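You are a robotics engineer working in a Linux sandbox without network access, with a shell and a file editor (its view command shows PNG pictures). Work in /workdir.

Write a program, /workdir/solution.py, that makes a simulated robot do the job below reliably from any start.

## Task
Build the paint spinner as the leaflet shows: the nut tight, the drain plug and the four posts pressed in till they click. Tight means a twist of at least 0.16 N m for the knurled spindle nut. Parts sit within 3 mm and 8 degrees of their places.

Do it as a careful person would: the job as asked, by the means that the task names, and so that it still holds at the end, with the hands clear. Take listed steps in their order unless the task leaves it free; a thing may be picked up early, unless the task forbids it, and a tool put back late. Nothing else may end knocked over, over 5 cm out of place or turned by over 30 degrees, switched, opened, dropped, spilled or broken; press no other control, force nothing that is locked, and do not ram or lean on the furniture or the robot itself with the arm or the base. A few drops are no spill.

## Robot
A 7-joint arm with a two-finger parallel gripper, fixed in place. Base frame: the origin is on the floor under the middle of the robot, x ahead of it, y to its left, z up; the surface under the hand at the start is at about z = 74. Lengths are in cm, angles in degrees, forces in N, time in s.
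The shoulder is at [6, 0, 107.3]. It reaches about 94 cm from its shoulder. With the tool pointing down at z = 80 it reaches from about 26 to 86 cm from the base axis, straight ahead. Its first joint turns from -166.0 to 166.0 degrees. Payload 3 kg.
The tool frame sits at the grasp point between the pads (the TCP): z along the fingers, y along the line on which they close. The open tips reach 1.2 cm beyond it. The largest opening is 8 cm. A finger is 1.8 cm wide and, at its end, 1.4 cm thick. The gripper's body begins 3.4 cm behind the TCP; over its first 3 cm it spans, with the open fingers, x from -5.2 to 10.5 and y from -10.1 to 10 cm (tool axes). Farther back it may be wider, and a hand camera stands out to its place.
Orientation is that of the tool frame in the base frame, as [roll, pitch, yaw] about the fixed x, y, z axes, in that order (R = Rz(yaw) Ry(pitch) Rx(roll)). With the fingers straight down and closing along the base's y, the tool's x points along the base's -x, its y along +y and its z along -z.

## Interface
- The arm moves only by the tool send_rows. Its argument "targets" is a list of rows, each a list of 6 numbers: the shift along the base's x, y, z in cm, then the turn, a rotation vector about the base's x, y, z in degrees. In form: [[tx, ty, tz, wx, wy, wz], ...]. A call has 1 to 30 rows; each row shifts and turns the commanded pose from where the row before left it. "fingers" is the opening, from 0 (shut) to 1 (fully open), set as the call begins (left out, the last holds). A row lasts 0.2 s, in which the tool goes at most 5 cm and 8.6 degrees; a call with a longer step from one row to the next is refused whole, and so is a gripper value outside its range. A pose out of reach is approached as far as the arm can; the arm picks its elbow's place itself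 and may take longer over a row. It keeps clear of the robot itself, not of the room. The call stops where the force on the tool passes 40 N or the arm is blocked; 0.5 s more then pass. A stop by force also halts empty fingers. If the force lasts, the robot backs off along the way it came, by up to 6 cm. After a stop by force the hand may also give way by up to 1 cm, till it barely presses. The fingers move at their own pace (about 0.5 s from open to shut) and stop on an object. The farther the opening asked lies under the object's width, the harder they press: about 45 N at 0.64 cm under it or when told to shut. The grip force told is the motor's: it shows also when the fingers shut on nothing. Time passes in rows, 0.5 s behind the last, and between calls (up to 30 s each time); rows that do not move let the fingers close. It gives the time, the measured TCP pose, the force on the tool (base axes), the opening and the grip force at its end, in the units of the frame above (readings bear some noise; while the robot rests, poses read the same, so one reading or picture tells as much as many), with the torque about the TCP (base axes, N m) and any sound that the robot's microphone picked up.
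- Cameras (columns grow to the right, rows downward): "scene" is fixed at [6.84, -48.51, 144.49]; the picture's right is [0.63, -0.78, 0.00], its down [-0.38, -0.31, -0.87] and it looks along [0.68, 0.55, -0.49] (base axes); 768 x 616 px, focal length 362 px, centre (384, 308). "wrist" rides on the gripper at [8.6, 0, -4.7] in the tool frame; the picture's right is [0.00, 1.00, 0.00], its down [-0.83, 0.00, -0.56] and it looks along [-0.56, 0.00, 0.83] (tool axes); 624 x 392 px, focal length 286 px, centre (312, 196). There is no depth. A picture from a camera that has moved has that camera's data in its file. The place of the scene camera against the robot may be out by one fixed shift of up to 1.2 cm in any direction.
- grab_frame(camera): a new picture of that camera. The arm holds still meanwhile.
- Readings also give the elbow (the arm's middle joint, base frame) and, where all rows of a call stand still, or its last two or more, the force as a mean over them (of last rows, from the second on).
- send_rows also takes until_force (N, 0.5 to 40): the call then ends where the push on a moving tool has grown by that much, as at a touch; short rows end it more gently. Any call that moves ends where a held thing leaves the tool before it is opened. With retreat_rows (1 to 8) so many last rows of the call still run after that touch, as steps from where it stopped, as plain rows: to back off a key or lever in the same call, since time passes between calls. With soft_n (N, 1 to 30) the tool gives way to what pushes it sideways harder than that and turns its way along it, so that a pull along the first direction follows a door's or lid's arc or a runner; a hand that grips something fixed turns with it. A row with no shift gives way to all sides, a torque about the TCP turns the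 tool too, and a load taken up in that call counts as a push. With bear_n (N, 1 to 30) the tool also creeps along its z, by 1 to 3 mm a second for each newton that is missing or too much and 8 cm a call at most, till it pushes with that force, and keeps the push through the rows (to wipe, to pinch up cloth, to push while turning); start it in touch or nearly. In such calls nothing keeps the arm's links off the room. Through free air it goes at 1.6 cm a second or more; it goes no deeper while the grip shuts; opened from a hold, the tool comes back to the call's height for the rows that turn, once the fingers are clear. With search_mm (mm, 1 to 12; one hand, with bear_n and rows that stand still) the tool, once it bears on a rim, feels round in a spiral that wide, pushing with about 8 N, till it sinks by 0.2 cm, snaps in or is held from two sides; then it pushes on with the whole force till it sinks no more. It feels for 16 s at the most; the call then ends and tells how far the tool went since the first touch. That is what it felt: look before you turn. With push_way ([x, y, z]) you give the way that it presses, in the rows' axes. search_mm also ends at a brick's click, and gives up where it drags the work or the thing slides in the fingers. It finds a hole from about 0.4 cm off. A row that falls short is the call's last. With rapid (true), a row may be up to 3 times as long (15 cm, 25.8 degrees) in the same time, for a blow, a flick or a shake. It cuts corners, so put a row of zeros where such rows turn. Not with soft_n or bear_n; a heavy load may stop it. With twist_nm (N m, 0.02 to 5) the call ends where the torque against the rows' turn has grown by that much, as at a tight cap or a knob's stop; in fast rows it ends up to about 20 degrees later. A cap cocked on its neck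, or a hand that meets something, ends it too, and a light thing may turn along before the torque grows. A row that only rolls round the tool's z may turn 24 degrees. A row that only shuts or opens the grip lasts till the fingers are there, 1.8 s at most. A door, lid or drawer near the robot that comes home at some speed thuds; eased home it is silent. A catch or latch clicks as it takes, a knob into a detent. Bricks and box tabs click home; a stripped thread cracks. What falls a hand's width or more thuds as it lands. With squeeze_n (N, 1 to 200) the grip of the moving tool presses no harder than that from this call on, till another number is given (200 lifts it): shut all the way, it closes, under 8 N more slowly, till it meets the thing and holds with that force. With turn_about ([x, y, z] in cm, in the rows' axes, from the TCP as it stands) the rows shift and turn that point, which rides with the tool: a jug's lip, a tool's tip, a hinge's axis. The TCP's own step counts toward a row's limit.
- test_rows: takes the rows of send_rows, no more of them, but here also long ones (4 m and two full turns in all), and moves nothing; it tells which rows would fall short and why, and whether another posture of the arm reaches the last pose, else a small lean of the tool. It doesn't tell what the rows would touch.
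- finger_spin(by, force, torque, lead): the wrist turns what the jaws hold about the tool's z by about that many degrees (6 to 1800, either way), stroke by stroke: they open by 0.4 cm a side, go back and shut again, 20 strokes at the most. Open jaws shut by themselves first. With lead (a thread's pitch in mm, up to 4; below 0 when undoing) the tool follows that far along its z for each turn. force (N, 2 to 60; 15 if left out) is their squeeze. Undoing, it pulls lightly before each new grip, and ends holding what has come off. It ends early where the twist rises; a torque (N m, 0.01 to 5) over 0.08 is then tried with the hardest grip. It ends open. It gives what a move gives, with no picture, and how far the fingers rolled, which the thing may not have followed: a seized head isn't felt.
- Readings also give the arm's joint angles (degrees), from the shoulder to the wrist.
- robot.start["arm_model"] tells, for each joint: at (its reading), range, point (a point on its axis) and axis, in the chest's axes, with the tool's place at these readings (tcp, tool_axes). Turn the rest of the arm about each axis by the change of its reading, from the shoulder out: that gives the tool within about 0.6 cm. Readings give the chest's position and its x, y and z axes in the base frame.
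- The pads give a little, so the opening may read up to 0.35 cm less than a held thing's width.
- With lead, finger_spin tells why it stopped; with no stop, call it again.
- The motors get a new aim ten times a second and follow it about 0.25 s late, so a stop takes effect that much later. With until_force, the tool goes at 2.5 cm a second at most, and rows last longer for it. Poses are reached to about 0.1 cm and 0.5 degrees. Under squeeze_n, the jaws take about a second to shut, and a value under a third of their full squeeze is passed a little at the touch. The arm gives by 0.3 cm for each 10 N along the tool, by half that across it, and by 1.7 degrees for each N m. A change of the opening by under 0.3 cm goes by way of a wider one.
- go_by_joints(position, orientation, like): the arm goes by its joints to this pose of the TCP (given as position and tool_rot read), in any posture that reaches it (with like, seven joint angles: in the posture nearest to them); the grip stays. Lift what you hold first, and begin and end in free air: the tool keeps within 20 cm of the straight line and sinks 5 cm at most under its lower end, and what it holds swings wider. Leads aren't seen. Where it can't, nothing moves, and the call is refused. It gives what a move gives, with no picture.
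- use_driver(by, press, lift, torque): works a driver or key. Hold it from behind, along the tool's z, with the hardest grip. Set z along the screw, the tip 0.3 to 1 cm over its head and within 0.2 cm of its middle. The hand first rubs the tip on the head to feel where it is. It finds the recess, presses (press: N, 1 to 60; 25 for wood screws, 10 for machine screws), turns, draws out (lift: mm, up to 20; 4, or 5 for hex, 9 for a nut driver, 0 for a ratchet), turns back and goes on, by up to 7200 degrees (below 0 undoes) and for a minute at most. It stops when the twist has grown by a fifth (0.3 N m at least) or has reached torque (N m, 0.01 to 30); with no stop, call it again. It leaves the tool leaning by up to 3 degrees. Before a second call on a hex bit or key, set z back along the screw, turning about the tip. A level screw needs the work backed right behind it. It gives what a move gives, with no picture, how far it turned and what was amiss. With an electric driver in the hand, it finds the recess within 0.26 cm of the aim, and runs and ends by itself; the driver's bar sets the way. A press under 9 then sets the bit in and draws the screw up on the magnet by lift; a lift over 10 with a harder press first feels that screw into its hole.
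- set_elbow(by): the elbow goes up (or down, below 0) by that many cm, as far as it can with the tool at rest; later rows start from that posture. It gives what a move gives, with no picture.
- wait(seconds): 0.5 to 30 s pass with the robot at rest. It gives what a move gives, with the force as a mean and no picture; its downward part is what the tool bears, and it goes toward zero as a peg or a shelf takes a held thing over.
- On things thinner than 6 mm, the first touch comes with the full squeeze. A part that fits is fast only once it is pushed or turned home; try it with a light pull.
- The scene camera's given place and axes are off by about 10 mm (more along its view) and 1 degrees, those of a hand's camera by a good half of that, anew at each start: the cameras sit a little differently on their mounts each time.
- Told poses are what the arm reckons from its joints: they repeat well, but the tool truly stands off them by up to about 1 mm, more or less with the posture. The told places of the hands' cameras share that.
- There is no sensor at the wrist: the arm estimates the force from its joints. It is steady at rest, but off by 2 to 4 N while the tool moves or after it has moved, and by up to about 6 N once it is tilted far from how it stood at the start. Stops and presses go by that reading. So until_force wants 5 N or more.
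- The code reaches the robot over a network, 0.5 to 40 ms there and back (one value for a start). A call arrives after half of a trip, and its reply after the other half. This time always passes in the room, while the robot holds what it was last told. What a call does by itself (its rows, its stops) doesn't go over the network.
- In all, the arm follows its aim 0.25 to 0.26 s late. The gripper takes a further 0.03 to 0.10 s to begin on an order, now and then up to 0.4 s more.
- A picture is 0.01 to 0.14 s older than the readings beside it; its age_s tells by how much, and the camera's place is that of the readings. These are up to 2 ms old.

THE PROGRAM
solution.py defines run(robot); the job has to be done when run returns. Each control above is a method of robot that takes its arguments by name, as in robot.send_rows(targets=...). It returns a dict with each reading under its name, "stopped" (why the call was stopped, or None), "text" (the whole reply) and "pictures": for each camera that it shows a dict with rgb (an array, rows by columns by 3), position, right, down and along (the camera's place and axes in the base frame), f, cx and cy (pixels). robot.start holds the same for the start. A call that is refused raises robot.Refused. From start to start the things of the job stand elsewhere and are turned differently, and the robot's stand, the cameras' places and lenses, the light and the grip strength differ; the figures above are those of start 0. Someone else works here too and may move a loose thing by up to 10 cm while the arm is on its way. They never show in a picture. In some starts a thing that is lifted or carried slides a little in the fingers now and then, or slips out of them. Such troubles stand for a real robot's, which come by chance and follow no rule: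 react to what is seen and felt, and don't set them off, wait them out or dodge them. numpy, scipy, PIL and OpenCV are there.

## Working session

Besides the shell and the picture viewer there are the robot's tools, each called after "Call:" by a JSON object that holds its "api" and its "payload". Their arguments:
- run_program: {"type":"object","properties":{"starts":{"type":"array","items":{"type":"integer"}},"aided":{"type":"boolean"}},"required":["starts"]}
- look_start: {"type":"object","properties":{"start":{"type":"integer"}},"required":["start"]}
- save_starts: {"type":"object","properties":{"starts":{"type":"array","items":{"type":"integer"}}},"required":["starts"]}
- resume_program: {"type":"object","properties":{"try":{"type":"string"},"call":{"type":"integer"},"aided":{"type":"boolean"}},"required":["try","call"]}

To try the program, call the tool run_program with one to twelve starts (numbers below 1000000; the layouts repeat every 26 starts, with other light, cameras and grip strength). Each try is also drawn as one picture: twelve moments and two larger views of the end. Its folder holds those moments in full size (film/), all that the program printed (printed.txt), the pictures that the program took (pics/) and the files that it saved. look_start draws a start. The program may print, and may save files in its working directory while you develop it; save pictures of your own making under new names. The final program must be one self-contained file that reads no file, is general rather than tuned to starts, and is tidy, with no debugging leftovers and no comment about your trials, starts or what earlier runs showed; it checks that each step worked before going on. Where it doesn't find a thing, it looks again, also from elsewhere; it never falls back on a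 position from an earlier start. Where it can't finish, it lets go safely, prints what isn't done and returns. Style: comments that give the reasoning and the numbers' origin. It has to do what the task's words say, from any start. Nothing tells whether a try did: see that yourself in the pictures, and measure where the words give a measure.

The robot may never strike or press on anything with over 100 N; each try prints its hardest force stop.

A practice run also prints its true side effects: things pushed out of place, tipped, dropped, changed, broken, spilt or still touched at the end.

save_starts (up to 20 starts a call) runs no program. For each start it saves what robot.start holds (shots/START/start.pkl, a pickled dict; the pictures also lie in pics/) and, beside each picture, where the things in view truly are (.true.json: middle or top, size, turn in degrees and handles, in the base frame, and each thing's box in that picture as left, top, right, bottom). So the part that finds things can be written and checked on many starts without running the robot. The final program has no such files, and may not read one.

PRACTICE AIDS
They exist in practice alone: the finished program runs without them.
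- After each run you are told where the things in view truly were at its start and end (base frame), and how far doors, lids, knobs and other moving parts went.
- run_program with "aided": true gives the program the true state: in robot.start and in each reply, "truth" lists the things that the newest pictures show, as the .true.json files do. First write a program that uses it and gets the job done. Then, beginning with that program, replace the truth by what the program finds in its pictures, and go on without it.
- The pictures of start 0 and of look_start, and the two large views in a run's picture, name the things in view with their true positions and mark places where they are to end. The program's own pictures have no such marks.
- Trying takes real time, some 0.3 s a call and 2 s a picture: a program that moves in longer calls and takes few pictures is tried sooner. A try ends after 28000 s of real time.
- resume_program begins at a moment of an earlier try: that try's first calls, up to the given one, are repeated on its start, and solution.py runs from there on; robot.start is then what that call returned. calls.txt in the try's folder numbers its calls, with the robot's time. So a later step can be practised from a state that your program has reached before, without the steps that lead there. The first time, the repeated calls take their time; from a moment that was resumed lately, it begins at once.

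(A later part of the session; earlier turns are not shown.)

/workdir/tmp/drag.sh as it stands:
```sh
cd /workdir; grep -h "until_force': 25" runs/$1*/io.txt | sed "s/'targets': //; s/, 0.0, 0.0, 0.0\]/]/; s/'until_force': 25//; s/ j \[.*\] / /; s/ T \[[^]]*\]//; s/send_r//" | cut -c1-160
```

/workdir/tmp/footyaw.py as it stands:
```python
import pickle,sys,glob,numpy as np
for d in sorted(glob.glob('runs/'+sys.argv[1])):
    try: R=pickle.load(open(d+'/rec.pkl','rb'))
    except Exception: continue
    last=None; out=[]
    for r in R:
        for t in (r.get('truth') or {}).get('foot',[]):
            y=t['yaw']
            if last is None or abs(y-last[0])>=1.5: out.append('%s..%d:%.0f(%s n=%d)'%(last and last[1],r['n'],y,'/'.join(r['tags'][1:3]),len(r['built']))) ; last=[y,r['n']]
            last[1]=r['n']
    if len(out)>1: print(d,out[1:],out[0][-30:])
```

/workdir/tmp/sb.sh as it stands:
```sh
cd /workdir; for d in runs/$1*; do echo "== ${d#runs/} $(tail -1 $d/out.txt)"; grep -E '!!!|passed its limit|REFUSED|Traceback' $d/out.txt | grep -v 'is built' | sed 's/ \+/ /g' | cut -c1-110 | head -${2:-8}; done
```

Call:
{"api": "run_program", "payload": {"starts": [216,217,218,219,220,221,222,223,227,234,239,241], "aided": true}}

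```text
start 216: the program ran to its end; ended at 1208 s after 651 calls; force stops 0; side effects: none; picture: runs/067_start216/film.png
truly, at the start (base frame, cm): splash bowl middle [60.6, 63.2, 76.5], turned -93.0 degrees; spacer sleeve middle [44.2, 7.4, 74.7], turned -144.0 degrees; ball bearing middle [59.8, 1.0, 74.5], turned 40.0 degrees; paint shield middle [92.4, 12.7, 74.6], turned 164.0 degrees; spinner hub middle [58.4, -16.0, 75.6], turned -22.0 degrees; wide washer middle [78.8, -0.4, 74.1], turned -75.0 degrees; red spinner arm middle [68.0, 14.5, 75.8], turned 5.0 degrees; yellow spinner arm middle [67.2, 9.0, 75.8], turned 1.0 degrees; drain plug middle [80.4, 14.9, 75.3], turned 94.0 degrees; red canvas post middle [58.3, 33.1, 76.0], turned -59.0 degrees; red canvas post middle [52.1, 39.5, 76.0], turned -168.0 degrees; yellow canvas post middle [45.3, 14.2, 75.6], turned -155.0 degrees; yellow canvas post middle [46.9, 38.4, 75.6], turned 150.0 degrees; knurled spindle nut middle [71.6, 1.9, 74.7], turned 37.0 degrees; cast spinner foot middle [69.0, 38.0, 81.4], turned -90.0 degrees
truly, at the end (base frame, cm): splash bowl middle [69.0, 37.9, 78.5], turned -91.0 degrees; spacer sleeve middle [69.0, 38.0, 80.9], turned 87.0 degrees; paint shield middle [69.1, 37.9, 83.3], turned -66.0 degrees; spinner hub middle [69.1, 38.0, 85.6], turned -89.0 degrees; wide washer middle [69.0, 37.9, 87.3], turned -165.0 degrees; red spinner arm middle [69.1, 38.0, 86.0], turned 91.0 degrees; yellow spinner arm middle [69.1, 38.0, 86.8], turned -179.0 degrees; drain plug middle [59.6, 38.0, 77.3], turned 94.0 degrees; red canvas post middle [69.2, 30.0, 87.7], turned 31.0 degrees; red canvas post middle [68.9, 46.0, 87.7], turned -127.0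 degrees; yellow canvas post middle [61.1, 37.9, 88.1], turned -145.0 degrees; yellow canvas post middle [77.1, 38.1, 88.1], turned 179.0 degrees; knurled spindle nut middle [69.0, 38.0, 88.2], turned 67.0 degrees; cast spinner foot middle [69.0, 38.0, 81.4], turned -90.0 degrees

start 217: the program ran to its end; ended at 1085 s after 571 calls; force stops 0; side effects: none; picture: runs/067_start217/film.png
truly, at the start (base frame, cm): splash bowl middle [20.5, 76.8, 76.5], turned -111.0 degrees; spacer sleeve middle [80.9, 26.3, 74.7], turned 83.0 degrees; ball bearing middle [67.5, 24.0, 74.5], turned -5.0 degrees; paint shield middle [51.5, 24.9, 74.6], turned 84.0 degrees; spinner hub middle [31.1, 35.2, 75.6], turned -59.0 degrees; wide washer middle [63.2, 27.6, 74.1], turned -45.0 degrees; red spinner arm middle [60.0, 46.1, 75.8], turned 52.0 degrees; yellow spinner arm middle [63.9, 41.5, 75.8], turned 45.0 degrees; drain plug middle [27.3, 51.4, 75.3], turned -12.0 degrees; red canvas post middle [41.0, 29.7, 76.0], turned 10.0 degrees; red canvas post middle [32.1, 54.1, 76.0], turned 92.0 degrees; yellow canvas post middle [78.7, 48.1, 75.6], turned 72.0 degrees; yellow canvas post middle [67.9, 61.8, 75.6], turned 175.0 degrees; knurled spindle nut middle [72.2, 37.3, 74.7], turned -14.0 degrees; cast spinner foot middle [43.1, 61.5, 81.4], turned -45.0 degrees
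truly, at the end (base frame, cm): splash bowl middle [43.0, 61.5, 78.5], turned -45.0 degrees; spacer sleeve middle [43.1, 61.5, 80.9], turned 5.0 degrees; paint shield middle [43.1, 61.4, 83.3], turned 145.0 degrees; spinner hub middle [43.1, 61.5, 85.6], turned -46.0 degrees; wide washer middle [43.1, 61.5, 87.3], turned 16.0 degrees; red spinner arm middle [43.0, 61.5, 86.0], turned 134.0 degrees; yellow spinner arm middle [43.1, 61.5, 86.8], turned 44.0 degrees; drain plug middle [36.4, 54.9, 77.3], turned 38.0 degrees; red canvas post middle [48.6, 55.8, 87.7], turned 61.0 degrees; red canvas post middle [37.4, 67.2, 87.7], turned 134.0 degrees; yellow canvas post middle [37.3, 56.0, 88.1], turned -98.0 degrees; yellow canvas post middle [48.8, 67.1, 88.1], turned 76.0 degrees; knurled spindle nut middle [43.1, 61.5, 88.2], turned 46.0 degrees; cast spinner foot middle [43.1, 61.5, 81.4], turned -45.0 degrees

start 218: the program ran to its end; ended at 1203 s after 637 calls; force stops 0; side effects: none; picture: runs/067_start218/film.png
truly, at the start (base frame, cm): splash bowl middle [56.9, 62.6, 76.5], turned -5.0 degrees; spacer sleeve middle [92.4, 1.2, 74.7], turned -152.0 degrees; ball bearing middle [60.2, -19.8, 74.5], turned 89.0 degrees; paint shield middle [84.8, -7.3, 74.6], turned -36.0 degrees; spinner hub middle [71.4, -2.2, 75.6], turned 57.0 degrees; wide washer middle [77.2, -4.5, 74.1], turned -96.0 degrees; red spinner arm middle [79.4, 10.3, 75.4], turned -3.0 degrees; yellow spinner arm middle [70.3, 4.3, 75.8], turned 5.0 degrees; drain plug middle [56.6, -14.2, 75.3], turned 52.0 degrees; red canvas post middle [80.8, 19.0, 76.0], turned 113.0 degrees; red canvas post middle [72.4, 45.7, 76.0], turned 142.0 degrees; yellow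 canvas post middle [58.0, 44.2, 75.6], turned -8.0 degrees; yellow canvas post middle [49.0, 0.9, 75.6], turned 18.0 degrees; knurled spindle nut middle [75.6, -9.6, 74.7], turned 25.0 degrees
truly, at the end (base frame, cm): splash bowl middle [69.0, 33.1, 78.5], turned -90.0 degrees; spacer sleeve middle [69.0, 32.9, 80.9], turned 105.0 degrees; paint shield middle [69.0, 33.0, 83.3], turned -146.0 degrees; spinner hub middle [69.0, 33.0, 85.6], turned 0.0 degrees; wide washer middle [69.1, 33.0, 87.3], turned -75.0 degrees; red spinner arm middle [69.0, 33.0, 86.0], turned 90.0 degrees; yellow spinner arm middle [69.0, 33.0, 86.8], turned -1.0 degrees; drain plug middle [59.6, 33.0, 77.3], turned 52.0 degrees; red canvas post middle [69.1, 41.0, 87.7], turned -6.0 degrees; red canvas post middle [69.0, 25.0, 87.7], turned -158.0 degrees; yellow canvas post middle [77.0, 32.8, 88.1], turned 60.0 degrees; yellow canvas post middle [61.0, 33.2, 88.1], turned 46.0 degrees; knurled spindle nut middle [69.0, 33.0, 88.2], turned 54.0 degrees; cast spinner foot middle [69.0, 33.0, 81.4], turned -90.0 degrees

start 219: the program ran to its end; ended at 1009 s after 551 calls; force stops 0; side effects: none; picture: runs/067_start219/film.png
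truly, at the start (base frame, cm): splash bowl middle [69.3, 51.7, 76.5], turned -99.0 degrees; spacer sleeve middle [47.8, -16.7, 74.7], turned 145.0 degrees; ball bearing middle [89.5, -14.2, 74.5], turned 124.0 degrees; paint shield middle [81.7, -11.8, 74.6], turned -156.0 degrees; spinner hub middle [75.0, -26.0, 75.6], turned -88.0 degrees; wide washer middle [73.9, -8.2, 74.1], turned -83.0 degrees; red spinner arm middle [76.2, 5.1, 75.8], turned 4.0 degrees; yellow spinner arm middle [74.5, -0.2, 75.8], turned -1.0 degrees; drain plug middle [50.8, 26.3, 75.3], turned 147.0 degrees; red canvas post middle [62.8, 35.5, 76.0], turned -1.0 degrees; red canvas post middle [61.2, 16.6, 76.0], turned -169.0 degrees; yellow canvas post middle [64.2, 8.4, 74.7], turned 0.0 degrees; yellow canvas post middle [62.2, -13.4, 75.6], turned 151.0 degrees; knurled spindle nut middle [55.2, -3.6, 74.7], turned 80.0 degrees
truly, at the end (base frame, cm): splash bowl middle [74.1, 27.9, 78.5], turned -91.0 degrees; spacer sleeve middle [74.0, 27.9, 80.9], turned 175.0 degrees; paint shield middle [74.0, 28.0, 83.3], turned -142.0 degrees; spinner hub middle [74.0, 28.0, 85.6], turned -89.0 degrees; wide washer middle [74.0, 28.0, 87.3], turned -60.0 degrees; red spinner arm middle [74.0, 28.0, 86.0], turned 91.0 degrees; yellow spinner arm middle [74.0, 28.0, 86.8], turned 2.0 degrees; drain plug middle [64.7, 28.1, 77.3], turned 147.0 degrees; red canvas post middle [73.9, 36.0, 87.7], turned 60.0 degrees; red canvas post middle [74.1, 20.0, 87.7], turned -170.0 degrees; yellow canvas post middle [82.0, 28.2, 88.1], turned 152.0 degrees; yellow canvas post middle [66.0, 27.8, 88.1], turned 172.0 degrees; knurled spindle nut middle [74.0, 28.0, 88.2], turned 100.0 degrees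; cast spinner foot middle [74.0, 28.0, 81.4], turned -90.0 degrees

start 220: the program ran to its end; ended at 1229 s after 667 calls; force stops 0; side effects: none; picture: runs/067_start220/film.png
truly, at the start (base frame, cm): splash bowl middle [60.7, 43.4, 76.5], turned 85.0 degrees; spacer sleeve middle [76.8, 1.6, 74.7], turned -22.0 degrees; ball bearing middle [50.0, -29.4, 74.5], turned -4.0 degrees; paint shield middle [75.3, -38.0, 74.6], turned -64.0 degrees; spinner hub middle [60.1, -25.2, 75.6], turned -117.0 degrees; red spinner arm middle [73.7, -9.9, 75.8], turned 7.0 degrees; yellow spinner arm middle [75.2, -17.2, 75.8], turned 5.0 degrees; drain plug middle [68.9, 1.7, 75.3], turned -145.0 degrees; red canvas post middle [81.7, -23.1, 76.0], turned 60.0 degrees; red canvas post middle [63.4, 21.0, 76.0], turned -61.0 degrees; yellow canvas post middle [88.4, -18.6, 75.6], turned -6.0 degrees; yellow canvas post middle [52.2, -19.3, 75.6], turned 87.0 degrees; knurled spindle nut middle [92.0, -12.4, 74.7], turned -84.0 degrees
truly, at the end (base frame, cm): splash bowl middle [74.1, 12.9, 78.5], turned -90.0 degrees; spacer sleeve middle [74.1, 13.0, 80.9], turned -70.0 degrees; paint shield middle [74.0, 12.9, 83.3], turned -35.0 degrees; spinner hub middle [74.1, 13.0, 85.6], turned 174.0 degrees; wide washer middle [74.1, 12.9, 87.3], turned -45.0 degrees; red spinner arm middle [74.0, 13.0, 86.0], turned 85.0 degrees; yellow spinner arm middle [74.1, 13.0, 86.8], turned -5.0 degrees; drain plug middle [64.7, 12.9, 77.3], turned -165.0 degrees; red canvas post middle [73.3, 5.0, 87.7], turned -99.0 degrees; red canvas post middle [74.8, 21.0, 87.7], turned 0.0 degrees; yellow canvas post middle [82.0, 12.3, 88.1], turned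 -24.0 degrees; yellow canvas post middle [66.1, 13.7, 88.1], turned 96.0 degrees; knurled spindle nut middle [74.0, 13.0, 88.2], turned 149.0 degrees; cast spinner foot middle [74.0, 13.0, 81.4], turned -90.0 degrees

start 221: the program ran to its end; ended at 1202 s after 654 calls; force stops 0; side effects: none; picture: runs/067_start221/film.png
truly, at the start (base frame, cm): splash bowl middle [17.6, 77.4, 76.5], turned 109.0 degrees; spacer sleeve middle [67.5, 48.0, 74.7], turned 57.0 degrees; ball bearing middle [60.9, 20.9, 74.5], turned -22.0 degrees; paint shield middle [78.6, 18.1, 74.6], turned 167.0 degrees; spinner hub middle [31.5, 38.5, 75.6], turned -92.0 degrees; wide washer middle [78.0, 32.6, 74.1], turned -63.0 degrees; red spinner arm middle [60.9, 48.3, 75.8], turned 49.0 degrees; yellow spinner arm middle [72.2, 44.3, 74.4], turned 38.0 degrees; drain plug middle [71.0, 51.8, 75.3], turned 44.0 degrees; red canvas post middle [64.9, 26.4, 76.0], turned 162.0 degrees; red canvas post middle [52.5, 53.4, 76.0], turned 55.0 degrees; yellow canvas post middle [55.5, 27.1, 75.6], turned 38.0 degrees; yellow canvas post middle [72.1, 36.0, 75.6], turned -177.0 degrees; knurled spindle nut middle [54.1, 32.4, 74.7], turned -79.0 degrees; cast spinner foot middle [43.1, 61.5, 81.4], turned -45.0 degrees
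truly, at the end (base frame, cm): splash bowl middle [43.1, 61.5, 78.5], turned -45.0 degrees; spacer sleeve middle [43.1, 61.5, 80.9], turned 83.0 degrees; paint shield middle [43.1, 61.5, 83.3], turned -134.0 degrees; spinner hub middle [43.2, 61.5, 85.6], turned -135.0 degrees; wide washer middle [43.2, 61.5, 87.3], turned -165.0 degrees; red spinner arm middle [43.2, 61.6, 86.0], turned -45.0 degrees; yellow spinner arm middle [43.2, 61.6, 86.8], turned 45.0 degrees; drain plug middle [36.5, 54.8, 77.3], turned -116.0 degrees; red canvas post middle [48.9, 56.0, 87.7], turned -148.0 degrees; red canvas post middle [37.5, 67.2, 87.7], turned 96.0 degrees; yellow canvas post middle [48.8, 67.2, 88.1], turned 97.0 degrees; yellow canvas post middle [37.5, 55.9, 88.1], turned -178.0 degrees; knurled spindle nut middle [43.1, 61.5, 88.2], turned -71.0 degrees; cast spinner foot middle [43.1, 61.5, 81.4], turned -45.0 degrees

start 222: the program ran to its end; ended at 1245 s after 688 calls; force stops 0; side effects: none; picture: runs/067_start222/film.png
truly, at the start (base frame, cm): splash bowl middle [60.3, 48.0, 76.5], turned -4.0 degrees; spacer sleeve middle [48.1, -2.0, 74.7], turned 157.0 degrees; ball bearing middle [37.4, -2.4, 74.5], turned 56.0 degrees; paint shield middle [59.9, -33.6, 74.6], turned 92.0 degrees; spinner hub middle [89.1, -14.6, 75.6], turned -56.0 degrees; wide washer middle [58.5, -14.0, 74.1], turned -60.0 degrees; red spinner arm middle [56.4, 6.1, 74.4], turned 5.0 degrees; yellow spinner arm middle [72.7, -13.1, 75.6], turned 8.0 degrees; drain plug middle [49.8, -6.3, 75.3], turned -3.0 degrees; red canvas post middle [56.9, -3.2, 76.0], turned 25.0 degrees; red canvas post middle [68.7, 31.9, 76.0], turned -68.0 degrees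; yellow canvas post middle [83.4, 19.5, 75.6], turned 81.0 degrees; yellow canvas post middle [82.0, -6.0, 75.6], turned 117.0 degrees; knurled spindle nut middle [63.7, -25.5, 74.7], turned -82.0 degrees
truly, at the end (base frame, cm): splash bowl middle [69.0, 18.1, 78.5], turned -90.0 degrees; spacer sleeve middle [69.1, 17.9, 80.9], turned 178.0 degrees; paint shield middle [69.1, 18.0, 83.3], turned 112.0 degrees; spinner hub middle [69.0, 18.0, 85.6], turned -92.0 degrees; wide washer middle [69.1, 18.0, 87.3], turned -71.0 degrees; red spinner arm middle [69.1, 18.0, 86.0], turned -91.0 degrees; yellow spinner arm middle [69.1, 18.0, 86.8], turned -2.0 degrees; drain plug middle [59.6, 18.1, 77.3], turned -63.0 degrees; red canvas post middle [69.2, 26.0, 87.7], turned 46.0 degrees; red canvas post middle [68.9, 10.0, 87.7], turned -19.0 degrees; yellow canvas post middle [61.1, 18.2, 88.1], turned 131.0 degrees; yellow canvas post middle [77.1, 17.8, 88.1], turned 126.0 degrees; knurled spindle nut middle [69.0, 18.0, 88.2], turned -62.0 degrees; cast spinner foot middle [69.0, 18.0, 81.4], turned -90.0 degrees

start 223: the program ran to its end; ended at 1317 s after 713 calls; force stops 0; side effects: none; picture: runs/067_start223/film.png
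truly, at the start (base frame, cm): splash bowl middle [57.8, 51.5, 76.5], turned -74.0 degrees; spacer sleeve middle [59.8, -11.2, 74.7], turned -147.0 degrees; ball bearing middle [54.2, 15.4, 74.5], turned 109.0 degrees; paint shield middle [46.6, -13.0, 74.6], turned -165.0 degrees; spinner hub middle [89.9, -10.5, 75.6], turned 52.0 degrees; wide washer middle [75.5, -23.5, 74.1], turned -92.0 degrees; red spinner arm middle [65.4, -1.0, 75.5], turned -2.0 degrees; yellow spinner arm middle [75.5, -6.7, 75.8], turned -2.0 degrees; drain plug middle [81.7, 34.9, 75.3], turned -37.0 degrees; red canvas post middle [69.6, 11.3, 76.0], turned 23.0 degrees; red canvas post middle [87.0, 15.7, 76.0], turned 46.0 degrees; yellow canvas post middle [58.7, 7.3, 75.6], turned 87.0 degrees; yellow canvas post middle [65.2, 12.3, 75.6], turned -67.0 degrees; knurled spindle nut middle [50.2, 9.3, 74.7], turned -12.0 degrees; cast spinner foot middle [74.0, 23.0, 81.4], turned -90.0 degrees
truly, at the end (base frame, cm): splash bowl middle [74.0, 22.9, 78.5], turned -93.0 degrees; spacer sleeve middle [74.0, 22.9, 80.9], turned -168.0 degrees; paint shield middle [74.0, 23.0, 83.3], turned -145.0 degrees; spinner hub middle [74.0, 23.0, 85.6], turned 91.0 degrees; wide washer middle [74.0, 23.0, 87.3], turned -145.0 degrees; red spinner arm middle [74.0, 23.0, 86.0], turned 91.0 degrees; yellow spinner arm middle [74.1, 23.0, 86.8], turned 1.0 degrees; drain plug middle [64.6, 23.4, 77.3], turned 100.0 degrees; red canvas post middle [73.9, 31.0, 87.7], turned 85.0 degrees; red canvas post middle [74.2, 15.0, 87.7], turned -4.0 degrees; yellow canvas post middle [66.1, 22.9, 88.1], turned 103.0 degrees; yellow canvas post middle [82.1, 23.1, 88.1], turned -97.0 degrees; knurled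 spindle nut middle [74.0, 23.0, 88.2], turned 7.0 degrees; cast spinner foot middle [74.0, 23.0, 81.4], turned -90.0 degrees

start 227: the program ran to its end; ended at 1066 s after 583 calls; force stops 0; side effects: none; picture: runs/067_start227/film.png
truly, at the start (base frame, cm): splash bowl middle [87.4, 5.5, 76.5], turned 88.0 degrees; spacer sleeve middle [79.3, -41.1, 74.7], turned -109.0 degrees; ball bearing middle [39.9, -33.4, 74.5], turned 44.0 degrees; paint shield middle [23.9, -48.7, 74.6], turned 105.0 degrees; spinner hub middle [49.1, -64.8, 75.6], turned -159.0 degrees; wide washer middle [48.0, -52.5, 74.1], turned -128.0 degrees; red spinner arm middle [49.9, -34.5, 75.4], turned -49.0 degrees; yellow spinner arm middle [58.6, -53.1, 75.4], turned -33.0 degrees; drain plug middle [55.9, -27.3, 75.3], turned 73.0 degrees; red canvas post middle [47.6, -21.4, 76.0], turned -78.0 degrees; red canvas post middle [35.0, -58.2, 76.0], turned -44.0 degrees; yellow canvas post middle [40.0, -46.3, 75.6], turned 9.0 degrees; yellow canvas post middle [45.2, -48.5, 75.6], turned -93.0 degrees; knurled spindle nut middle [46.9, -58.6, 74.7], turned -119.0 degrees
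truly, at the end (base frame, cm): splash bowl middle [72.1, -25.5, 78.5], turned -136.0 degrees; spacer sleeve middle [72.1, -25.4, 80.9], turned 133.0 degrees; paint shield middle [72.1, -25.4, 83.3], turned 85.0 degrees; spinner hub middle [72.1, -25.4, 85.6], turned 136.0 degrees; wide washer middle [72.1, -25.4, 87.3], turned -155.0 degrees; red spinner arm middle [72.1, -25.4, 86.0], turned 46.0 degrees; yellow spinner arm middle [72.2, -25.4, 86.8], turned -44.0 degrees; drain plug middle [65.5, -18.8, 77.3], turned -177.0 degrees; red canvas post middle [77.7, -19.7, 87.7], turned -97.0 degrees; red canvas post middle [66.5, -31.2, 87.7], turned -74.0 degrees; yellow canvas post middle [66.4, -19.9, 88.1], turned -11.0 degrees; yellow canvas post middle [77.9, -31.0, 88.1], turned -113.0 degrees; knurled spindle nut middle [72.1, -25.4, 88.2], turned -139.0 degrees; cast spinner foot middle [72.1, -25.4, 81.4], turned -135.0 degrees

start 234: the program ran to its end; ended at 1598 s after 879 calls; force stops 0; side effects: none; picture: runs/067_start234/film.png
truly, at the start (base frame, cm): splash bowl middle [69.7, 63.0, 76.5], turned -144.0 degrees; spacer sleeve middle [58.0, 23.5, 74.7], turned 122.0 degrees; ball bearing middle [55.4, 18.6, 74.5], turned 81.0 degrees; paint shield middle [73.5, -22.7, 74.6], turned -83.0 degrees; spinner hub middle [49.0, 9.8, 75.6], turned -113.0 degrees; wide washer middle [83.7, -2.5, 74.1], turned -55.0 degrees; red spinner arm middle [77.0, 9.7, 75.8], turned 1.0 degrees; yellow spinner arm middle [76.5, 4.6, 75.8], turned -2.0 degrees; drain plug middle [83.7, -9.0, 75.3], turned -135.0 degrees; red canvas post middle [65.0, -11.1, 76.0], turned -34.0 degrees; red canvas post middle [87.6, 33.9, 76.0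], turned 36.0 degrees; yellow canvas post middle [88.5, 15.4, 75.6], turned 41.0 degrees; yellow canvas post middle [82.4, 14.0, 75.6], turned 72.0 degrees; knurled spindle nut middle [65.5, -1.2, 74.7], turned -122.0 degrees; cast spinner foot middle [74.0, 33.0, 81.4], turned -90.0 degrees
truly, at the end (base frame, cm): splash bowl middle [74.1, 33.0, 78.5], turned -90.0 degrees; spacer sleeve middle [74.1, 33.0, 80.9], turned 149.0 degrees; paint shield middle [74.1, 33.0, 83.3], turned -53.0 degrees; spinner hub middle [74.1, 33.0, 85.6], turned -179.0 degrees; wide washer middle [74.1, 33.0, 87.3], turned -104.0 degrees; red spinner arm middle [74.1, 33.1, 86.0], turned -88.0 degrees; yellow spinner arm middle [74.1, 33.1, 86.8], turned -179.0 degrees; red canvas post middle [74.3, 25.1, 87.7], turned -13.0 degrees; red canvas post middle [73.8, 41.0, 87.7], turned -122.0 degrees; yellow canvas post middle [82.1, 33.2, 88.1], turned 31.0 degrees; yellow canvas post middle [66.1, 32.9, 88.1], turned -16.0 degrees; knurled spindle nut middle [74.1, 33.0, 88.2], turned -111.0 degrees; cast spinner foot middle [74.1, 33.0, 81.4], turned -90.0 degrees

start 239: the program ran to its end; ended at 1454 s after 769 calls; force stops 0; side effects: none; picture: runs/067_start239/film.png
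truly, at the start (base frame, cm): splash bowl middle [73.8, -0.6, 76.5], turned 130.0 degrees; spacer sleeve middle [31.3, -60.0, 74.7], turned 42.0 degrees; ball bearing middle [33.6, -47.5, 74.5], turned -47.0 degrees; paint shield middle [32.8, -78.1, 74.6], turned 26.0 degrees; spinner hub middle [53.2, -19.4, 75.6], turned 105.0 degrees; wide washer middle [28.6, -64.0, 74.7], turned -128.0 degrees; red spinner arm middle [45.5, -51.0, 75.8], turned -46.0 degrees; yellow spinner arm middle [39.8, -59.4, 75.1], turned -45.0 degrees; drain plug middle [69.3, -48.4, 75.3], turned -123.0 degrees; red canvas post middle [41.7, -28.6, 76.0], turned 107.0 degrees; red canvas post middle [76.4, -38.0, 76.0], turned -69.0 degrees; yellow canvas post middle [51.9, -63.3, 75.6], turned 79.0 degrees; yellow canvas post middle [47.7, -72.0, 75.6], turned -4.0 degrees; knurled spindle nut middle [64.4, -51.6, 74.7], turned 6.0 degrees
truly, at the end (base frame, cm): splash bowl middle [61.5, -35.9, 78.5], turned -134.0 degrees; spacer sleeve middle [61.6, -36.0, 80.9], turned -18.0 degrees; paint shield middle [61.6, -36.0, 83.3], turned 71.0 degrees; spinner hub middle [61.5, -36.0, 85.6], turned 134.0 degrees; wide washer middle [61.5, -36.0, 87.3], turned -143.0 degrees; red spinner arm middle [61.5, -35.9, 86.0], turned 44.0 degrees; yellow spinner arm middle [61.6, -36.0, 86.8], turned -47.0 degrees; drain plug middle [54.7, -29.5, 77.3], turned -113.0 degrees; red canvas post middle [55.8, -41.5, 87.7], turned 67.0 degrees; red canvas post middle [67.2, -30.3, 87.7], turned 101.0 degrees; yellow canvas post middle [67.0, -41.9, 88.1], turned 47.0 degrees; yellow canvas post middle [56.1, -30.2, 88.1], turned 26.0 degrees; knurled spindle nut middle [61.5, -36.0, 88.2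], turned -83.0 degrees; cast spinner foot middle [61.5, -36.0, 81.4], turned -135.0 degrees

start 241: the program ran to its end; ended at 1519 s after 819 calls; force stops 0; side effects: none; picture: runs/067_start241/film.png
truly, at the start (base frame, cm): splash bowl middle [62.0, 58.0, 76.5], turned 50.0 degrees; spacer sleeve middle [48.9, -5.5, 74.7], turned -33.0 degrees; ball bearing middle [50.3, 7.4, 74.5], turned 142.0 degrees; paint shield middle [57.1, -25.2, 74.6], turned 161.0 degrees; spinner hub middle [61.6, 15.9, 75.6], turned 113.0 degrees; wide washer middle [69.6, -13.7, 75.0], turned -69.0 degrees; red spinner arm middle [70.1, 5.3, 75.8], turned 1.0 degrees; yellow spinner arm middle [69.5, -0.8, 75.8], turned 0.0 degrees; drain plug middle [52.0, 21.9, 75.3], turned -11.0 degrees; red canvas post middle [76.9, -12.5, 76.0], turned 14.0 degrees; red canvas post middle [91.4, -6.2, 76.0], turned 150.0 degrees; yellow canvas post middle [47.2, 27.2, 75.6], turned -52.0 degrees; yellow canvas post middle [82.0, 15.9, 75.6], turned -122.0 degrees; knurled spindle nut middle [68.2, -7.6, 74.7], turned 151.0 degrees; cast spinner foot middle [69.0, 28.0, 81.4], turned -90.0 degrees
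truly, at the end (base frame, cm): splash bowl middle [68.8, 28.1, 78.5], turned -89.0 degrees; spacer sleeve middle [68.9, 28.1, 80.9], turned 0.0 degrees; paint shield middle [68.9, 28.2, 83.3], turned -176.0 degrees; spinner hub middle [68.9, 28.2, 85.6], turned -85.0 degrees; wide washer middle [68.9, 28.2, 87.3], turned -160.0 degrees; red spinner arm middle [68.9, 28.2, 86.0], turned 96.0 degrees; yellow spinner arm middle [69.0, 28.2, 86.8], turned 5.0 degrees; drain plug middle [59.4, 27.9, 77.3], turned 152.0 degrees; red canvas post middle [69.7, 20.2, 87.7], turned 34.0 degrees; red canvas post middle [68.1, 36.2, 87.7], turned 176.0 degrees; yellow canvas post middle [61.0, 27.5, 88.1], turned -86.0 degrees; yellow canvas post middle [76.9, 28.9, 88.1], turned 127.0 degrees; knurled spindle nut middle [68.9, 28.2, 88.2], turned 174.0 degrees; cast spinner foot middle [68.9, 28.2, 81.4], turned -84.0 degrees
```

```bash
cd /workdir; sh tmp/sb.sh 067 12; sh tmp/drag.sh 067; python tmp/footyaw.py '067*'
```

```text
== 067_start216  651 END clock 1207.9 cpu 107 pictures 123
 223 !!! Setback: the bearing slipped out of the fingers. 
 417 !!! Setback: the washer slipped out of the fingers. 
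== 067_start217  571 END clock 1084.8 cpu 89 pictures 99
== 067_start218  637 END clock 1203.1 cpu 99 pictures 119
 349 !!! Setback: the red arm slipped out of the fingers. 
== 067_start219  551 END clock 1009.4 cpu 71 pictures 102
== 067_start220  667 END clock 1229.1 cpu 93 pictures 119
 285 !!! Setback: the shield has moved. 
== 067_start221  654 END clock 1201.8 cpu 88 pictures 120
 133 !!! Setback: the bowl has moved. 
== 067_start222  688 END clock 1244.5 cpu 97 pictures 132
 84 !!! Setback: the red arm slipped out of the fingers. 
== 067_start223  713 END clock 1316.6 cpu 105 pictures 130
 114 !!! Setback: the red post slipped out of the fingers. 
 352 !!! Setback: the shield slipped out of the fingers. 
== 067_start227  583 END clock 1066.3 cpu 81 pictures 109
== 067_start234  879 END clock 1597.5 cpu 150 pictures 165
 412 !!! Setback: the red arm slipped out of the fingers. 
 513 !!! Setback: the washer slipped out of the fingers. 
 552 !!! Setback: the washer slipped out of the fingers. 
 623 !!! Setback: the washer slipped out of the fingers. 
== 067_start239  769 END clock 1454.2 cpu 172 pictures 154
 349 !!! Setback: the red arm slipped out of the fingers. 
 384 !!! Setback: the yellow arm slipped out of the fingers. 
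 415 !!! Setback: the hand did not get through (stopped in row 4: the force on the tool changed by as much as 
 432 !!! NOT THERE yellow arm true [31.4, -60.3, 74.4] err [ 6.72 -0.65 -0.01] tilt 180/180 yaw 2
 491 !!! Setback: the yellow arm slipped out of the fingers. 
== 067_start241  819 END clock 1519.3 cpu 138 pictures 152
 539 !!! Setback: the red post slipped out of the fingers. 
 764 !!! Setback: the yellow post slipped out of the fingers. 
78  {([-2.0, 3.46, 0.0], 22), } -> 127.8 [72.0, 36.4, 88.77] [-180.0, -0.2, -150.1] F [-1.1, -6.0, 0.6] w 0.75 35.0  
144  {([2.04, -3.38, 0.0], 22), } -> 238.3 [73.8, 33.3, 88.91] [179.9, -0.1, -148.5] F [-2.4, 1.8, -0.5] w 0.75 34.9  
178  {([0.25, -0.32, 0.0], 10), } -> 286.4 [74.09, 33.03, 88.79] [-180.0, -0.1, -141.8] F [3.5, -1.2, -1.1] w 0.75 31.6  
77  {([-2.14, 6.58, 0.25], 30), } -> 120.9 [67.11, 33.91, 89.17] [-179.8, 0.0, -162.3] F [2.6, -10.4, 1.0] w 0.73 26.3  
78  {([-0.33, 1.03, -0.25], 8), } -> 123.0 [66.6, 35.3, 89.24] [-179.8, 0.2, -162.2] F [0.3, -4.4, 5.8] w 0.73 25.7  
134  {([2.15, -6.52, 0.25], 30), } -> 214.5 [68.62, 29.45, 88.96] [179.9, 0.0, -161.5] F [0.5, 10.7, -2.5] w 0.73 30.9  
135  {([0.26, -0.78, -0.25], 7), } -> 216.4 [69.04, 28.3, 88.98] [179.9, -0.1, -161.6] F [-5.1, 2.8, 4.3] w 0.73 30.3  
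571  {([-2.18, 6.54, 0.25], 30), } -> 1096.4 [67.15, 34.23, 89.11] [-179.8, 0.0, -162.0] F [4.0, -10.6, -0.4] w 2.73 23.5  
572  {([-0.26, 0.79, -0.25], 7), } -> 1098.3 [66.77, 35.3, 89.16] [-179.8, 0.3, -161.9] F [1.9, -6.4, 5.3] w 2.73 23.4  
649  {([2.02, -6.52, 0.25], 30), } -> 1230.9 [68.52, 29.57, 88.96] [179.3, -0.1, -162.5] F [-4.8, 11.7, -1.2] w 2.73 24.5  
650  {([0.24, -0.78, -0.25], 7), } -> 1232.8 [69.01, 28.18, 89.0] [179.5, 0.3, -162.9] F [-2.9, 0.2, 4.0] w 2.73 23.7  
runs/067_start241 ['68..84:-87(measure_foot/measure_spinner n=1)', '563..576:-85(measure_spinner/move_foot n=11)'] e..8:-90(find_foot/survey n=0)
```

```bash
cd /workdir; cat src/a_head.py src/c_parts.py src/g_plan.py
```

```text
"""Builds the paint spinner of the leaflet with a 7-joint arm and its hand camera.

Order (the leaflet's): bowl, drain plug, sleeve, bearing, shield, hub, red arm, yellow arm
across it, washer, nut, and each post into the arm of its own colour.

Things are found by colour, then measured by laying the edges of their known shapes on the
edges in the pictures. The same fit tells how a part sits in the fingers and whether it has
come to sit at its place. Grips are chosen by trying a model of the hand among the things found.

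From the bottom up: Shape and Thing describe the parts; View, fit and Scan read the pictures; Arm
and plan move the hand; Bench knows the table, Hands handles parts, and Builder takes the steps.

Lengths are in cm, angles in degrees, forces in N.
"""
import collections
import contextlib
import copy
import functools
import itertools
import operator

import cv2
import numpy as np
from scipy import ndimage
from scipy.spatial import cKDTree
from scipy.spatial.transform import Rotation
from scipy.stats import qmc

X, Y, Z = np.eye(3)
LEVEL = X + Y  # as a factor, it takes the height out of a vector
first = operator.itemgetter(0)


# ---------------------------------------------------------------- geometry

def turn(vector):
    """The matrix of a rotation vector."""
    return cv2.Rodrigues(np.radians(np.asarray(vector, float)))[0]


def turn_of(matrix):
    return Rotation.from_matrix(matrix).as_rotvec(degrees=True)


def length(v):
    return np.linalg.norm(v, axis=-1)


def unit(v):
    v = np.asarray(v, float)
    return v / np.maximum(length(v), 1e-9)[..., None]


def heading(v):
    return np.degrees(np.arctan2(v[1], v[0]))


def toward(angle):
    return turn(Z * angle)[:, 0]


def wrap(angle, period=360):
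    return (angle + period / 2) % period - period / 2


def angle_between(a, b):
    return np.degrees(np.arctan2(length(np.cross(a, b)), np.dot(a, b)))


def swing(a, b):
    """The smallest rotation that takes direction a to direction b."""
    axis = np.cross(a, b)
    if length(axis) < 1e-9:
        axis = np.cross(a, X if abs(a[0]) < 0.9 else Y)
    return turn(unit(axis) * angle_between(a, b))


class Pose:
    """A frame: its origin p, and its axes as the columns of R."""

    def __init__(self, p=(0, 0, 0), R=np.eye(3)):
        self.p, self.R = np.array(p, float), np.array(R, float)

    def __matmul__(self, other):
        return Pose(self.out(other.p), self.R @ other.R)

    def out(self, points):
        return np.asarray(points) @ self.R.T + self.p

    def into(self, points):
        return (np.asarray(points) - self.p) @ self.R

    def inverse(self):
        return Pose(-self.p @ self.R, self.R.T)

    def shifted(self, by):
        return Pose(self.p + by, self.R)

    def at_height(self, z):
        return Pose([*self.p[:2], z], self.R)

    @property
    def axis(self):
        return self.R[:, 2]

    @property
    def tilt(self):
        return angle_between(self.axis, Z)

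    @property
    def yaw(self):
        return heading(self.R[:, 0])


def ring(radius, count):
    angles = np.linspace(0, 2 * np.pi, count, endpoint=False)
    return np.c_[np.cos(angles), np.sin(angles), np.zeros(count)] * radius


def lattice(*axes):
    return np.stack(np.meshgrid(*axes, indexing="ij"), -1)


def without(things, *left_out):
    return [thing for thing in things if thing not in left_out]


def upright(p, yaw=0.0):
    return Pose(p, turn(Z * yaw))


# The parts' sizes were measured in close pictures.
TABLE = 74.0
ARM_HOLE = 8.0      # from an arm's middle to each post's hole
ARM_END = 9.5
ARM_MARKS = (-6, -4.5, -3, 3, 4.5, 6)  # the scale on an arm's upper face; posts click from that side only
DRAIN_HOLE = 9.4    # from the bowl's middle to its drain
BOWL_WALL = 11.85   # from the bowl's middle to that of its wall
BOWL_FLOOR = 0.45
HUB_FLANGE = 1.6
BORE = 0.52
PEGS = {"plug": 0.5, "red post": 0.7, "yellow post": 0.7}
REVERSIBLE = ("sleeve", "bearing", "washer", "nut")  # alike on both faces


def pin(colour, r, height, peg_r, peg):
    return Shape(colour).drum(r, peg, height, 1, bevel=0.04).drum(peg_r, 0, peg, 0.2, 0, 1.5)


def spinner_arm(colour):
    shape = Shape(colour).block((ARM_END, 1.4), 0, 0.8).bore((0.95, 0.95), 0, 0.8, low=1)
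    for x in (-ARM_HOLE, ARM_HOLE):
        shape.bore(0.35, 0, 0.8, (x, 0))
    return shape


SHAPES = {
    "foot": Shape(SLATE, GREY).drum(7.95, 0.2, 1.88, 0.3, 1, 0).drum(1.5, 0, 6.0, 0, 0)
                              .drum(0.5, 6.0, 13.4, 0, 0).drum(0.4, 13.4, 14.9, 0, 0.5, bevel=0.05),
    # The two edges of the bowl's rim are easily mistaken for each other, so its tube counts most.
    "bowl": Shape(GREY).drum(12, 0.4, 5.03, top=0.4).bore(11.67, 0, 5.03, top=0.4, low=0)
                       .drum(11.8, 0, BOWL_FLOOR, 0, 0, 0).drum(2.0, BOWL_FLOOR, 4.03, 0, 0.3)
                       .bore(1.56, 0, 4.03, top=3, low=0),
    "drain": Shape(BLACK).drum(1.0, 0, BOWL_FLOOR, 0, 1, 0).circle(0.6, BOWL_FLOOR, 0.3),
    "plug": pin(GREEN, 0.8, 2.7, 0.53, PEGS["plug"]),
    "sleeve": Shape(BLACK).drum(1.09, 0, 1.5).bore(BORE, 0, 1.5),
    "bearing": Shape(RED, GREY).drum(1.5, 0, 1, 0.3, 0.5).bore(BORE, 0, 1)
                               .circle(1.23, 1).circle(0.8, 1).circle(1.23, 0).circle(0.8, 0),
    "shield": Shape(BLUE).drum(2.7, 0, 0.8).drum(1.8, 0.8, 1.3, 0, 0.5, 0).bore(BORE, 0, 1.3),
    "hub": Shape(GREY, BLACK).drum(1.9, 0, HUB_FLANGE, 0.3).block((0.9, 0.9), HUB_FLANGE, 3.13)
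                             .bore(BORE, 0, 3.13),
    "red arm": spinner_arm(RED),
    "yellow arm": spinner_arm(YELLOW),
    "washer": Shape(GREY).drum(1.4, 0, 0.2, 0, 1, 0).bore(0.54, 0, 0.2, low=0),
    "nut": Shape(YELLOW).drum(1.41, 0, 1.4, bevel=0.04).bore(0.4, 0, 1.4),
    "red post": pin(RED, 0.735, 4.1, 0.3, PEGS["red post"]),
    "yellow post": pin(YELLOW, 0.745, 3.3, 0.3, PEGS["yellow post"]),
    "rack": Shape(WOOD).block((12.9, 1.4), 0, 1.45, low=0.3),
    "rest": Shape(WOOD).block((5, 0.5), 0, 1.4, low=0.3),
    "block": Shape(WOOD).block((2.0, 0.5), 0, 1.2, low=0.3),
    "leaflet": Shape(GREY, KNOWN - 1).block((14.85, 21), 0, 0.3, low=0, wall=0),
}
# The rack is part of one wooden stand; these are its other pieces, in the rack's frame.
STAND = [("rest", upright((-5.5, -9.3, 0), 90)), ("rest", upright((5.5, -9.3, 0), 90)),
         ("block", upright((-1.05, -26.0, 0)))]


class Thing:
    """Something of a known kind at a known pose."""

    def __init__(self, kind, pose=Pose()):
        self.kind, self.shape, self.pose = kind, SHAPES[kind], pose

    @property
    def centre(self):
        return self.pose.out(Z * self.shape.height / 2)

    @property
    def lowest(self):
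        return self.pose.out(np.vstack(self.shape.corners))[:, 2].min()

    @property
    def is_level(self):
        return abs(wrap(self.pose.tilt, 180)) < 10

    @property
    def lean(self):
        """How far it is tilted from a lie in which it would stay by itself."""
        return abs(wrap(self.pose.tilt, 180 if self.kind == "washer" else 90))

    @property
    def is_on_edge(self):
        return self.centre[2] - self.lowest > max(2.3, self.shape.height)

    def put(self, centre, R):
        self.pose = Pose(centre - R[:, 2] * self.shape.height / 2, R)
        return self


def sockets(arm):
    """The poses of the posts in an arm's two holes."""
    return [arm.pose @ Pose((x, 0, arm.shape.height - PEGS["red post"])) for x in (-ARM_HOLE, ARM_HOLE)]


def is_flat_washer(part):
    return part.kind == "washer" and part.is_level


# ---------------------------------------------------------------- room for the hand

# Boxes as (low corner, high corner), measured in pictures of the robot. Those of the hand are in
# the tool's frame and mirrored in y; a finger's y counts from its pad.
FINGER = np.array([[(-0.9, 0, -1), (0.9, 1.45, TIP)], [(-1.05, 0.3, -2), (1.05, 2.1, -0.8)],
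                   [(-1.15, 0.9, -3.5), (1.15, 2.7, -1.8)]])
HAND = np.array([[(-2, -10.2, -6), (2, 10.2, -3.45)], [(-2.8, -10.3, -12), (2.8, 10.3, -6)],
                 [(-5.3, -1.8, -9), (0, 1.8, -4.9)], [(0, -0.7, -11), (9, 0.7, -6.5)],
                 [(-4, -9.6, -16.5), (4, 9.6, -11.8)], [(-4.5, -4.5, -21), (4.5, 4.5, -11.5)]])
CAMERA = np.array([[(-1.5, -1.5, -3.5), (1.5, 1.5, 0)]])
WRIST = np.array([[(-5, -5.7, -8), (9, 5.7, 5.2)]])
FOREARM_BOXES = np.array([[(-5.5, -13, -24), (5.5, -4, 5.5)], [(-6, -6, -40), (6, 6, -12)]])
TIGHTEST, AMPLE = 0.1, 0.7  # room that will just do, and room that leaves no doubt


def box_gap(boxes, points, rounding=0.0):
    """The least distance of the points from the boxes, whose edges are rounded with that radius."""
    points = np.ascontiguousarray(points.T)
    beyond = np.maximum(boxes[:, 0, :, None] - points, points - boxes[:, 1, :, None]) + rounding
    return np.sqrt(np.sum(np.maximum(beyond, 0) ** 2, 1).min(initial=np.inf)) - rounding


def box_bottom(boxes, frame):
    """The height of the boxes' lowest corner."""
    return frame.p[2] + (boxes * frame.R[2]).min(1).sum(-1).min()


class Obstacles:
    """Things as points. Each counts as solid down to the table, so a free pose is free above too."""

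    def __init__(self, things, lens):
        self.lens, layers = lens, [np.zeros((0, 3))]
        for thing in things:
            skin = thing.pose.out(thing.shape.skin)
            layers += [skin - Z * drop for drop in np.arange(0, 1 if thing.kind == "leaflet" else 15, 2)]
        points = np.vstack(layers)
        points = points[points[:, 2] > TABLE + 0.1]
        # One point in each small cell will do; the highest, since the hand comes from above.
        points = points[np.argsort(-points[:, 2])]
        self.points = points[np.unique(np.round(points / [0.15, 0.15, 1.5]), axis=0, return_index=True)[1]]
        self.tree = cKDTree(self.points)

    @functools.lru_cache(maxsize=1)
    def beside(self, tool):
        """The least gap round all but the fingers, and the points near those, in the tool's frame.

        Gaps count for less the less exactly that part of the robot is known.
        """
        near = self.points[self.tree.query_ball_point(tool.out(-Z * 8), 17)]
        camera, arm, gaps = tool @ MOUNT @ self.lens.offset, posture(tool), []
        for boxes, rounding, frame, points, doubt in (
                (HAND, 0.5, tool, near, 1.5), (CAMERA, 0, camera, near, 1.5),
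                (WRIST, 3, arm.wrist, self.points, 3), (FOREARM_BOXES, 3, arm.forearm, self.points, 3)):
            bottom = box_bottom(boxes, frame)
            gap = box_gap(boxes, frame.into(points[points[:, 2] > bottom - 1.5 * doubt]), rounding)
            gaps.append(min(bottom - TABLE, gap) / doubt)
        local = tool.into(near[length(near - tool.p) < 9])
        return min(gaps), np.where(Y > 0, abs(local), local)

    def room(self, tool, opening, closed):
        """The least gap round the robot while the fingers go between the two openings."""
        gap, points = self.beside(tool)
        return min(gap, box_gap(FINGER + np.outer([closed, opening], Y) / 2, points))

    def gap(self, shape, pose):
        return shape.gap(pose.into(self.points)).min(initial=np.inf)

    def covers(self, part):
        """Whether something lies on the part or hangs over it, by more than a fit may be off."""
        overlap = min(part.shape.height / 4, 0.2)
        return any(self.gap(part.shape, part.pose.shifted(Z * lift)) < -overlap for lift in np.arange(0.6, 5, 0.1))

    def cost(self, tool, opening, closed):
        """How awkward the pose is: 0 if easy, endless if it can't be taken."""
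        effort = strain(tool)
        room = self.room(tool, opening, closed) if effort < np.inf else 0
        return effort + 5 * max(AMPLE - room, 0) ** 2 if room >= TIGHTEST else np.inf


# ---------------------------------------------------------------- choosing grips

# Where a part is held: its wall's stretch along its axis, a point in that stretch, and how far
# beyond the TCP that point lies. The fingertips have to stay above what the part is set on.
Hold = collections.namedtuple("Hold", "low high point depth")
HOLDS = {
    "bowl": Hold(2, 5, 3.6, 0),
    "plug": Hold(0.5, 2.7, 2.5, 0.35),
    "sleeve": Hold(0, 1.5, 0.75, 0.45),
    "bearing": Hold(0, 1, 0.5, 0.45),
    "shield": Hold(0, 0.8, 0.4, 0.45),
    "hub": Hold(0, 1.6, 1.2, 0.3),
    "red arm": Hold(0, 0.8, 0.4, 0.85),
    "yellow arm": Hold(0, 0.8, 0.4, 0.85),
    "washer": Hold(0, 0.2, 0.1, 0.75),
    "nut": Hold(0, 1.4, 0.9, 0.45),
    "red post": Hold(0.7, 4.1, 3.3, 0),
    "yellow post": Hold(0.7, 3.3, 2.6, 0),
}
LEANS = (-2.5, 2.5, *range(-60, 61, 5))
PLAY = 0.9  # how much wider than a part the fingers open

# tool is the hand's pose as it takes the part, and grip is that pose in the part's frame.
Plan = collections.namedtuple("Plan", "cost tool grip width opening")
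NO_PLAN = Plan(np.inf, None, None, 0, 0)


def alike(kind, pose):
    """The poses in which the part would be just as it is in this one."""
    step = 180 if "arm" in kind else 90 if kind == "hub" else 10
    if step == 10:
        pose = Pose(pose.p, turn(Z * heading(pose.axis)) @ turn(Y * pose.tilt))
    flips = [Pose()] + [SHAPES[kind].flip] * (kind in REVERSIBLE)
    return [pose @ flip @ upright(0 * Z, spin) for flip in flips for spin in range(0, 360, step)]


def pinches(kind, pose):
    """Where and along what the fingers may close on a part in this pose, with a cost for each."""
    middle, (along, across, axis) = pose.out(Z * HOLDS[kind].point), pose.R.T
    if kind == "bowl":
        return [(middle + BOWL_WALL * across, side * across, 0) for side in (1, -1)]
    ways = [(middle, turn(axis * spin) @ across, 0) for spin in range(0, 90 if kind == "hub" else 1, 10)]
    if SHAPES[kind].height < 1 and abs(across[2]) > 0.15 and abs(along[2]) < 0.25:
        # A plate that lies aslant can also be held by its edges: good enough to lay it down elsewhere.
        lower_edge = middle - Z * min(abs(across[2]), 0.5) * SHAPES[kind].corners[0][:, 1].max()
        ways.append((lower_edge, unit(np.cross(Z, along)), 0.5 + 2 * abs(across[2])))
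        if abs(across[2]) > 0.95:
            ways.append((middle + Z * 0.5, axis, 3.5))  # on edge in a slot of the stand, only its top is free
    # An arm that lies face down is best taken at one end, and turned over on the other.
    # Otherwise a hold far from the middle is a last resort, as the arm may droop in it.
    offs = {0: 0, 1: 0.3, 2: 0.6, 3.5: 1.05, 5.5: 5, 7: 6} if "arm" in kind else {0: 0}
    if "arm" in kind and pose.tilt > 160:
        offs[ARM_HOLE] = 2.4
    if "arm" in kind and abs(across[2]) > 0.15:
        del offs[0]  # a pad that came to lie on the square hole would just fit it, and stick
    return [(point + off * along, way, cost + offs[abs(off)] + 4 * abs(way[2]))
            for off in sorted({side * off for off in offs for side in (1, -1)})
            for point, way, cost in ways if abs(way[2]) < 0.25]


def grips(part, cover):
    """Yields a plan, its surroundings not yet weighed, for each way in which the part can be held."""
    hold, thin, floor = HOLDS[part.kind], is_flat_washer(part), max(part.lowest, TABLE)
    for pose in alike(part.kind, part.pose):
        if part.kind in REVERSIBLE and pose.tilt > 100:
            continue
        wall = np.outer(np.linspace(hold.low, hold.high, 12) - hold.point, pose.axis)
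        for point, across, cost in pinches(part.kind, pose):
            down = unit(across * across[2] - Z)
            plumb = np.c_[np.cross(across, down), across, down]
            width = 0.35 if part.kind == "bowl" else np.ptp(pose.out(part.shape.corners[0]) @ across)
            # The pads have to cover the part's wall, and by more where its weight has leverage.
            margin = cover * (0.1 if thin else 0.25 + 0.016 * length((point - part.centre) * LEVEL))
            for lean, aside in itertools.product(LEANS, (0,) if part.shape.ball > 4 else (0, 0.5, -0.5)):
                R = plumb @ turn(Y * lean)
                tool = Pose(point - R @ [aside, 0, hold.depth], R)
                tips = TIP * -R[2, 2] + 0.9 * abs(R[2, 0]) + (width / 2 + 2) * abs(R[2, 1])
                tool.p[2] = max(tool.p[2], floor + tips + (0.02 if thin else 0.18))
                x, _, z = tool.into(point + wall).T
                if np.min([0.9 - abs(x), TIP - z, z + 1], 0).max() > margin:
                    # Two middling leans, where it is taken and where it is set upright, beat one large one.
                    leans = np.array([abs(lean), np.degrees(np.arccos(np.clip(-tool.axis @ pose.axis, -1, 1)))]) / 80
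                    yield Plan(cost + leans.sum() + 2 * leans @ leans + 2 * abs(aside),
                               tool.shifted(Z * 0.2 * thin), pose.inverse() @ tool, width, width)


def best_target(grip, width, targets, obstacles, limit=np.inf):
    """Of the targets, each a cost and a pose of the part, the cheapest for this grip under the limit."""
    options = []
    for cost, pose in targets:
        tool = pose @ grip
        if tool.axis[2] < 0.1:
            # The wrist's roll costs a little, which keeps the camera on the robot's side.
            options.append((cost + abs(wrap(heading(tool.R[:, 1]) - 90 - bearing_of(tool.p))) / 600, tool, pose))
    best = np.inf, None
    for cost, tool, pose in sorted(options, key=first):
        if cost >= min(limit, best[0]):
            break
        best = min(best, (cost + obstacles.cost(tool, width + PLAY, width), pose), key=first)
    return best


def plan(part, targets_for, obstacles, cover=1):
    """The best grip in which the part can be both taken and brought to one of that grip's targets."""
    best, endings = NO_PLAN, {}
    if obstacles.covers(part):
        return best
    for cost, tool, grip, width, _ in sorted(grips(part, cover), key=first):
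        if cost >= best.cost:
            break
        key = tuple(np.round(np.r_[grip.p, grip.R.ravel()], 2))
        if cost + endings.get(key, 0) >= best.cost:
            continue
        taking, opening = min((extra + obstacles.cost(tool, width + play, width), width + play)
                              for play, extra in ((2 * PLAY, 0), (PLAY, 0.2), (PLAY / 2, 1)))
        if key not in endings and cost + taking < best.cost:
            endings[key] = best_target(grip, width, targets_for(grip), obstacles, best.cost - cost)[0]
        best = min(best, Plan(cost + taking + endings.get(key, np.inf), tool, grip, width, opening), key=first)
    return best


def resting(kind, spot, grip):
    """Targets on the table: upright, or as nearly so as the hand can come in this grip.

    A pin let go aslant would topple and roll (a post from 7 degrees on, the plug from 19), so it is
    either stood up or laid down. The shield, or an arm held by its end, may be stood on edge,
    halfway to being turned over.
    """
    targets, hinge = [], unit(np.cross(grip.axis, -Z) + 1e-6 * Y)
    at_end = abs(grip.p[0]) > ARM_HOLE
    pivot = -X * ARM_END * np.sign(grip.p[0]) * at_end
    if kind in PEGS:
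        tilts = (0, 90, 105, 120) + (4, 8, 12) * (kind == "plug")
    else:
        tilts = range(0, 90, 10) if at_end else (*range(0, 190, 10), 95)
    for tilt in tilts:
        R = turn(hinge * tilt)
        part = Thing(kind).put((pivot - R @ pivot) * LEVEL, R)
        if at_end or not part.is_on_edge or kind == "shield" and 90 <= tilt <= 100:
            cost = (tilt > 0) + tilt / 15
            targets += [(cost, upright(spot - Z * part.lowest, yaw) @ part.pose) for yaw in range(0, 360, 20)]
    return targets
```

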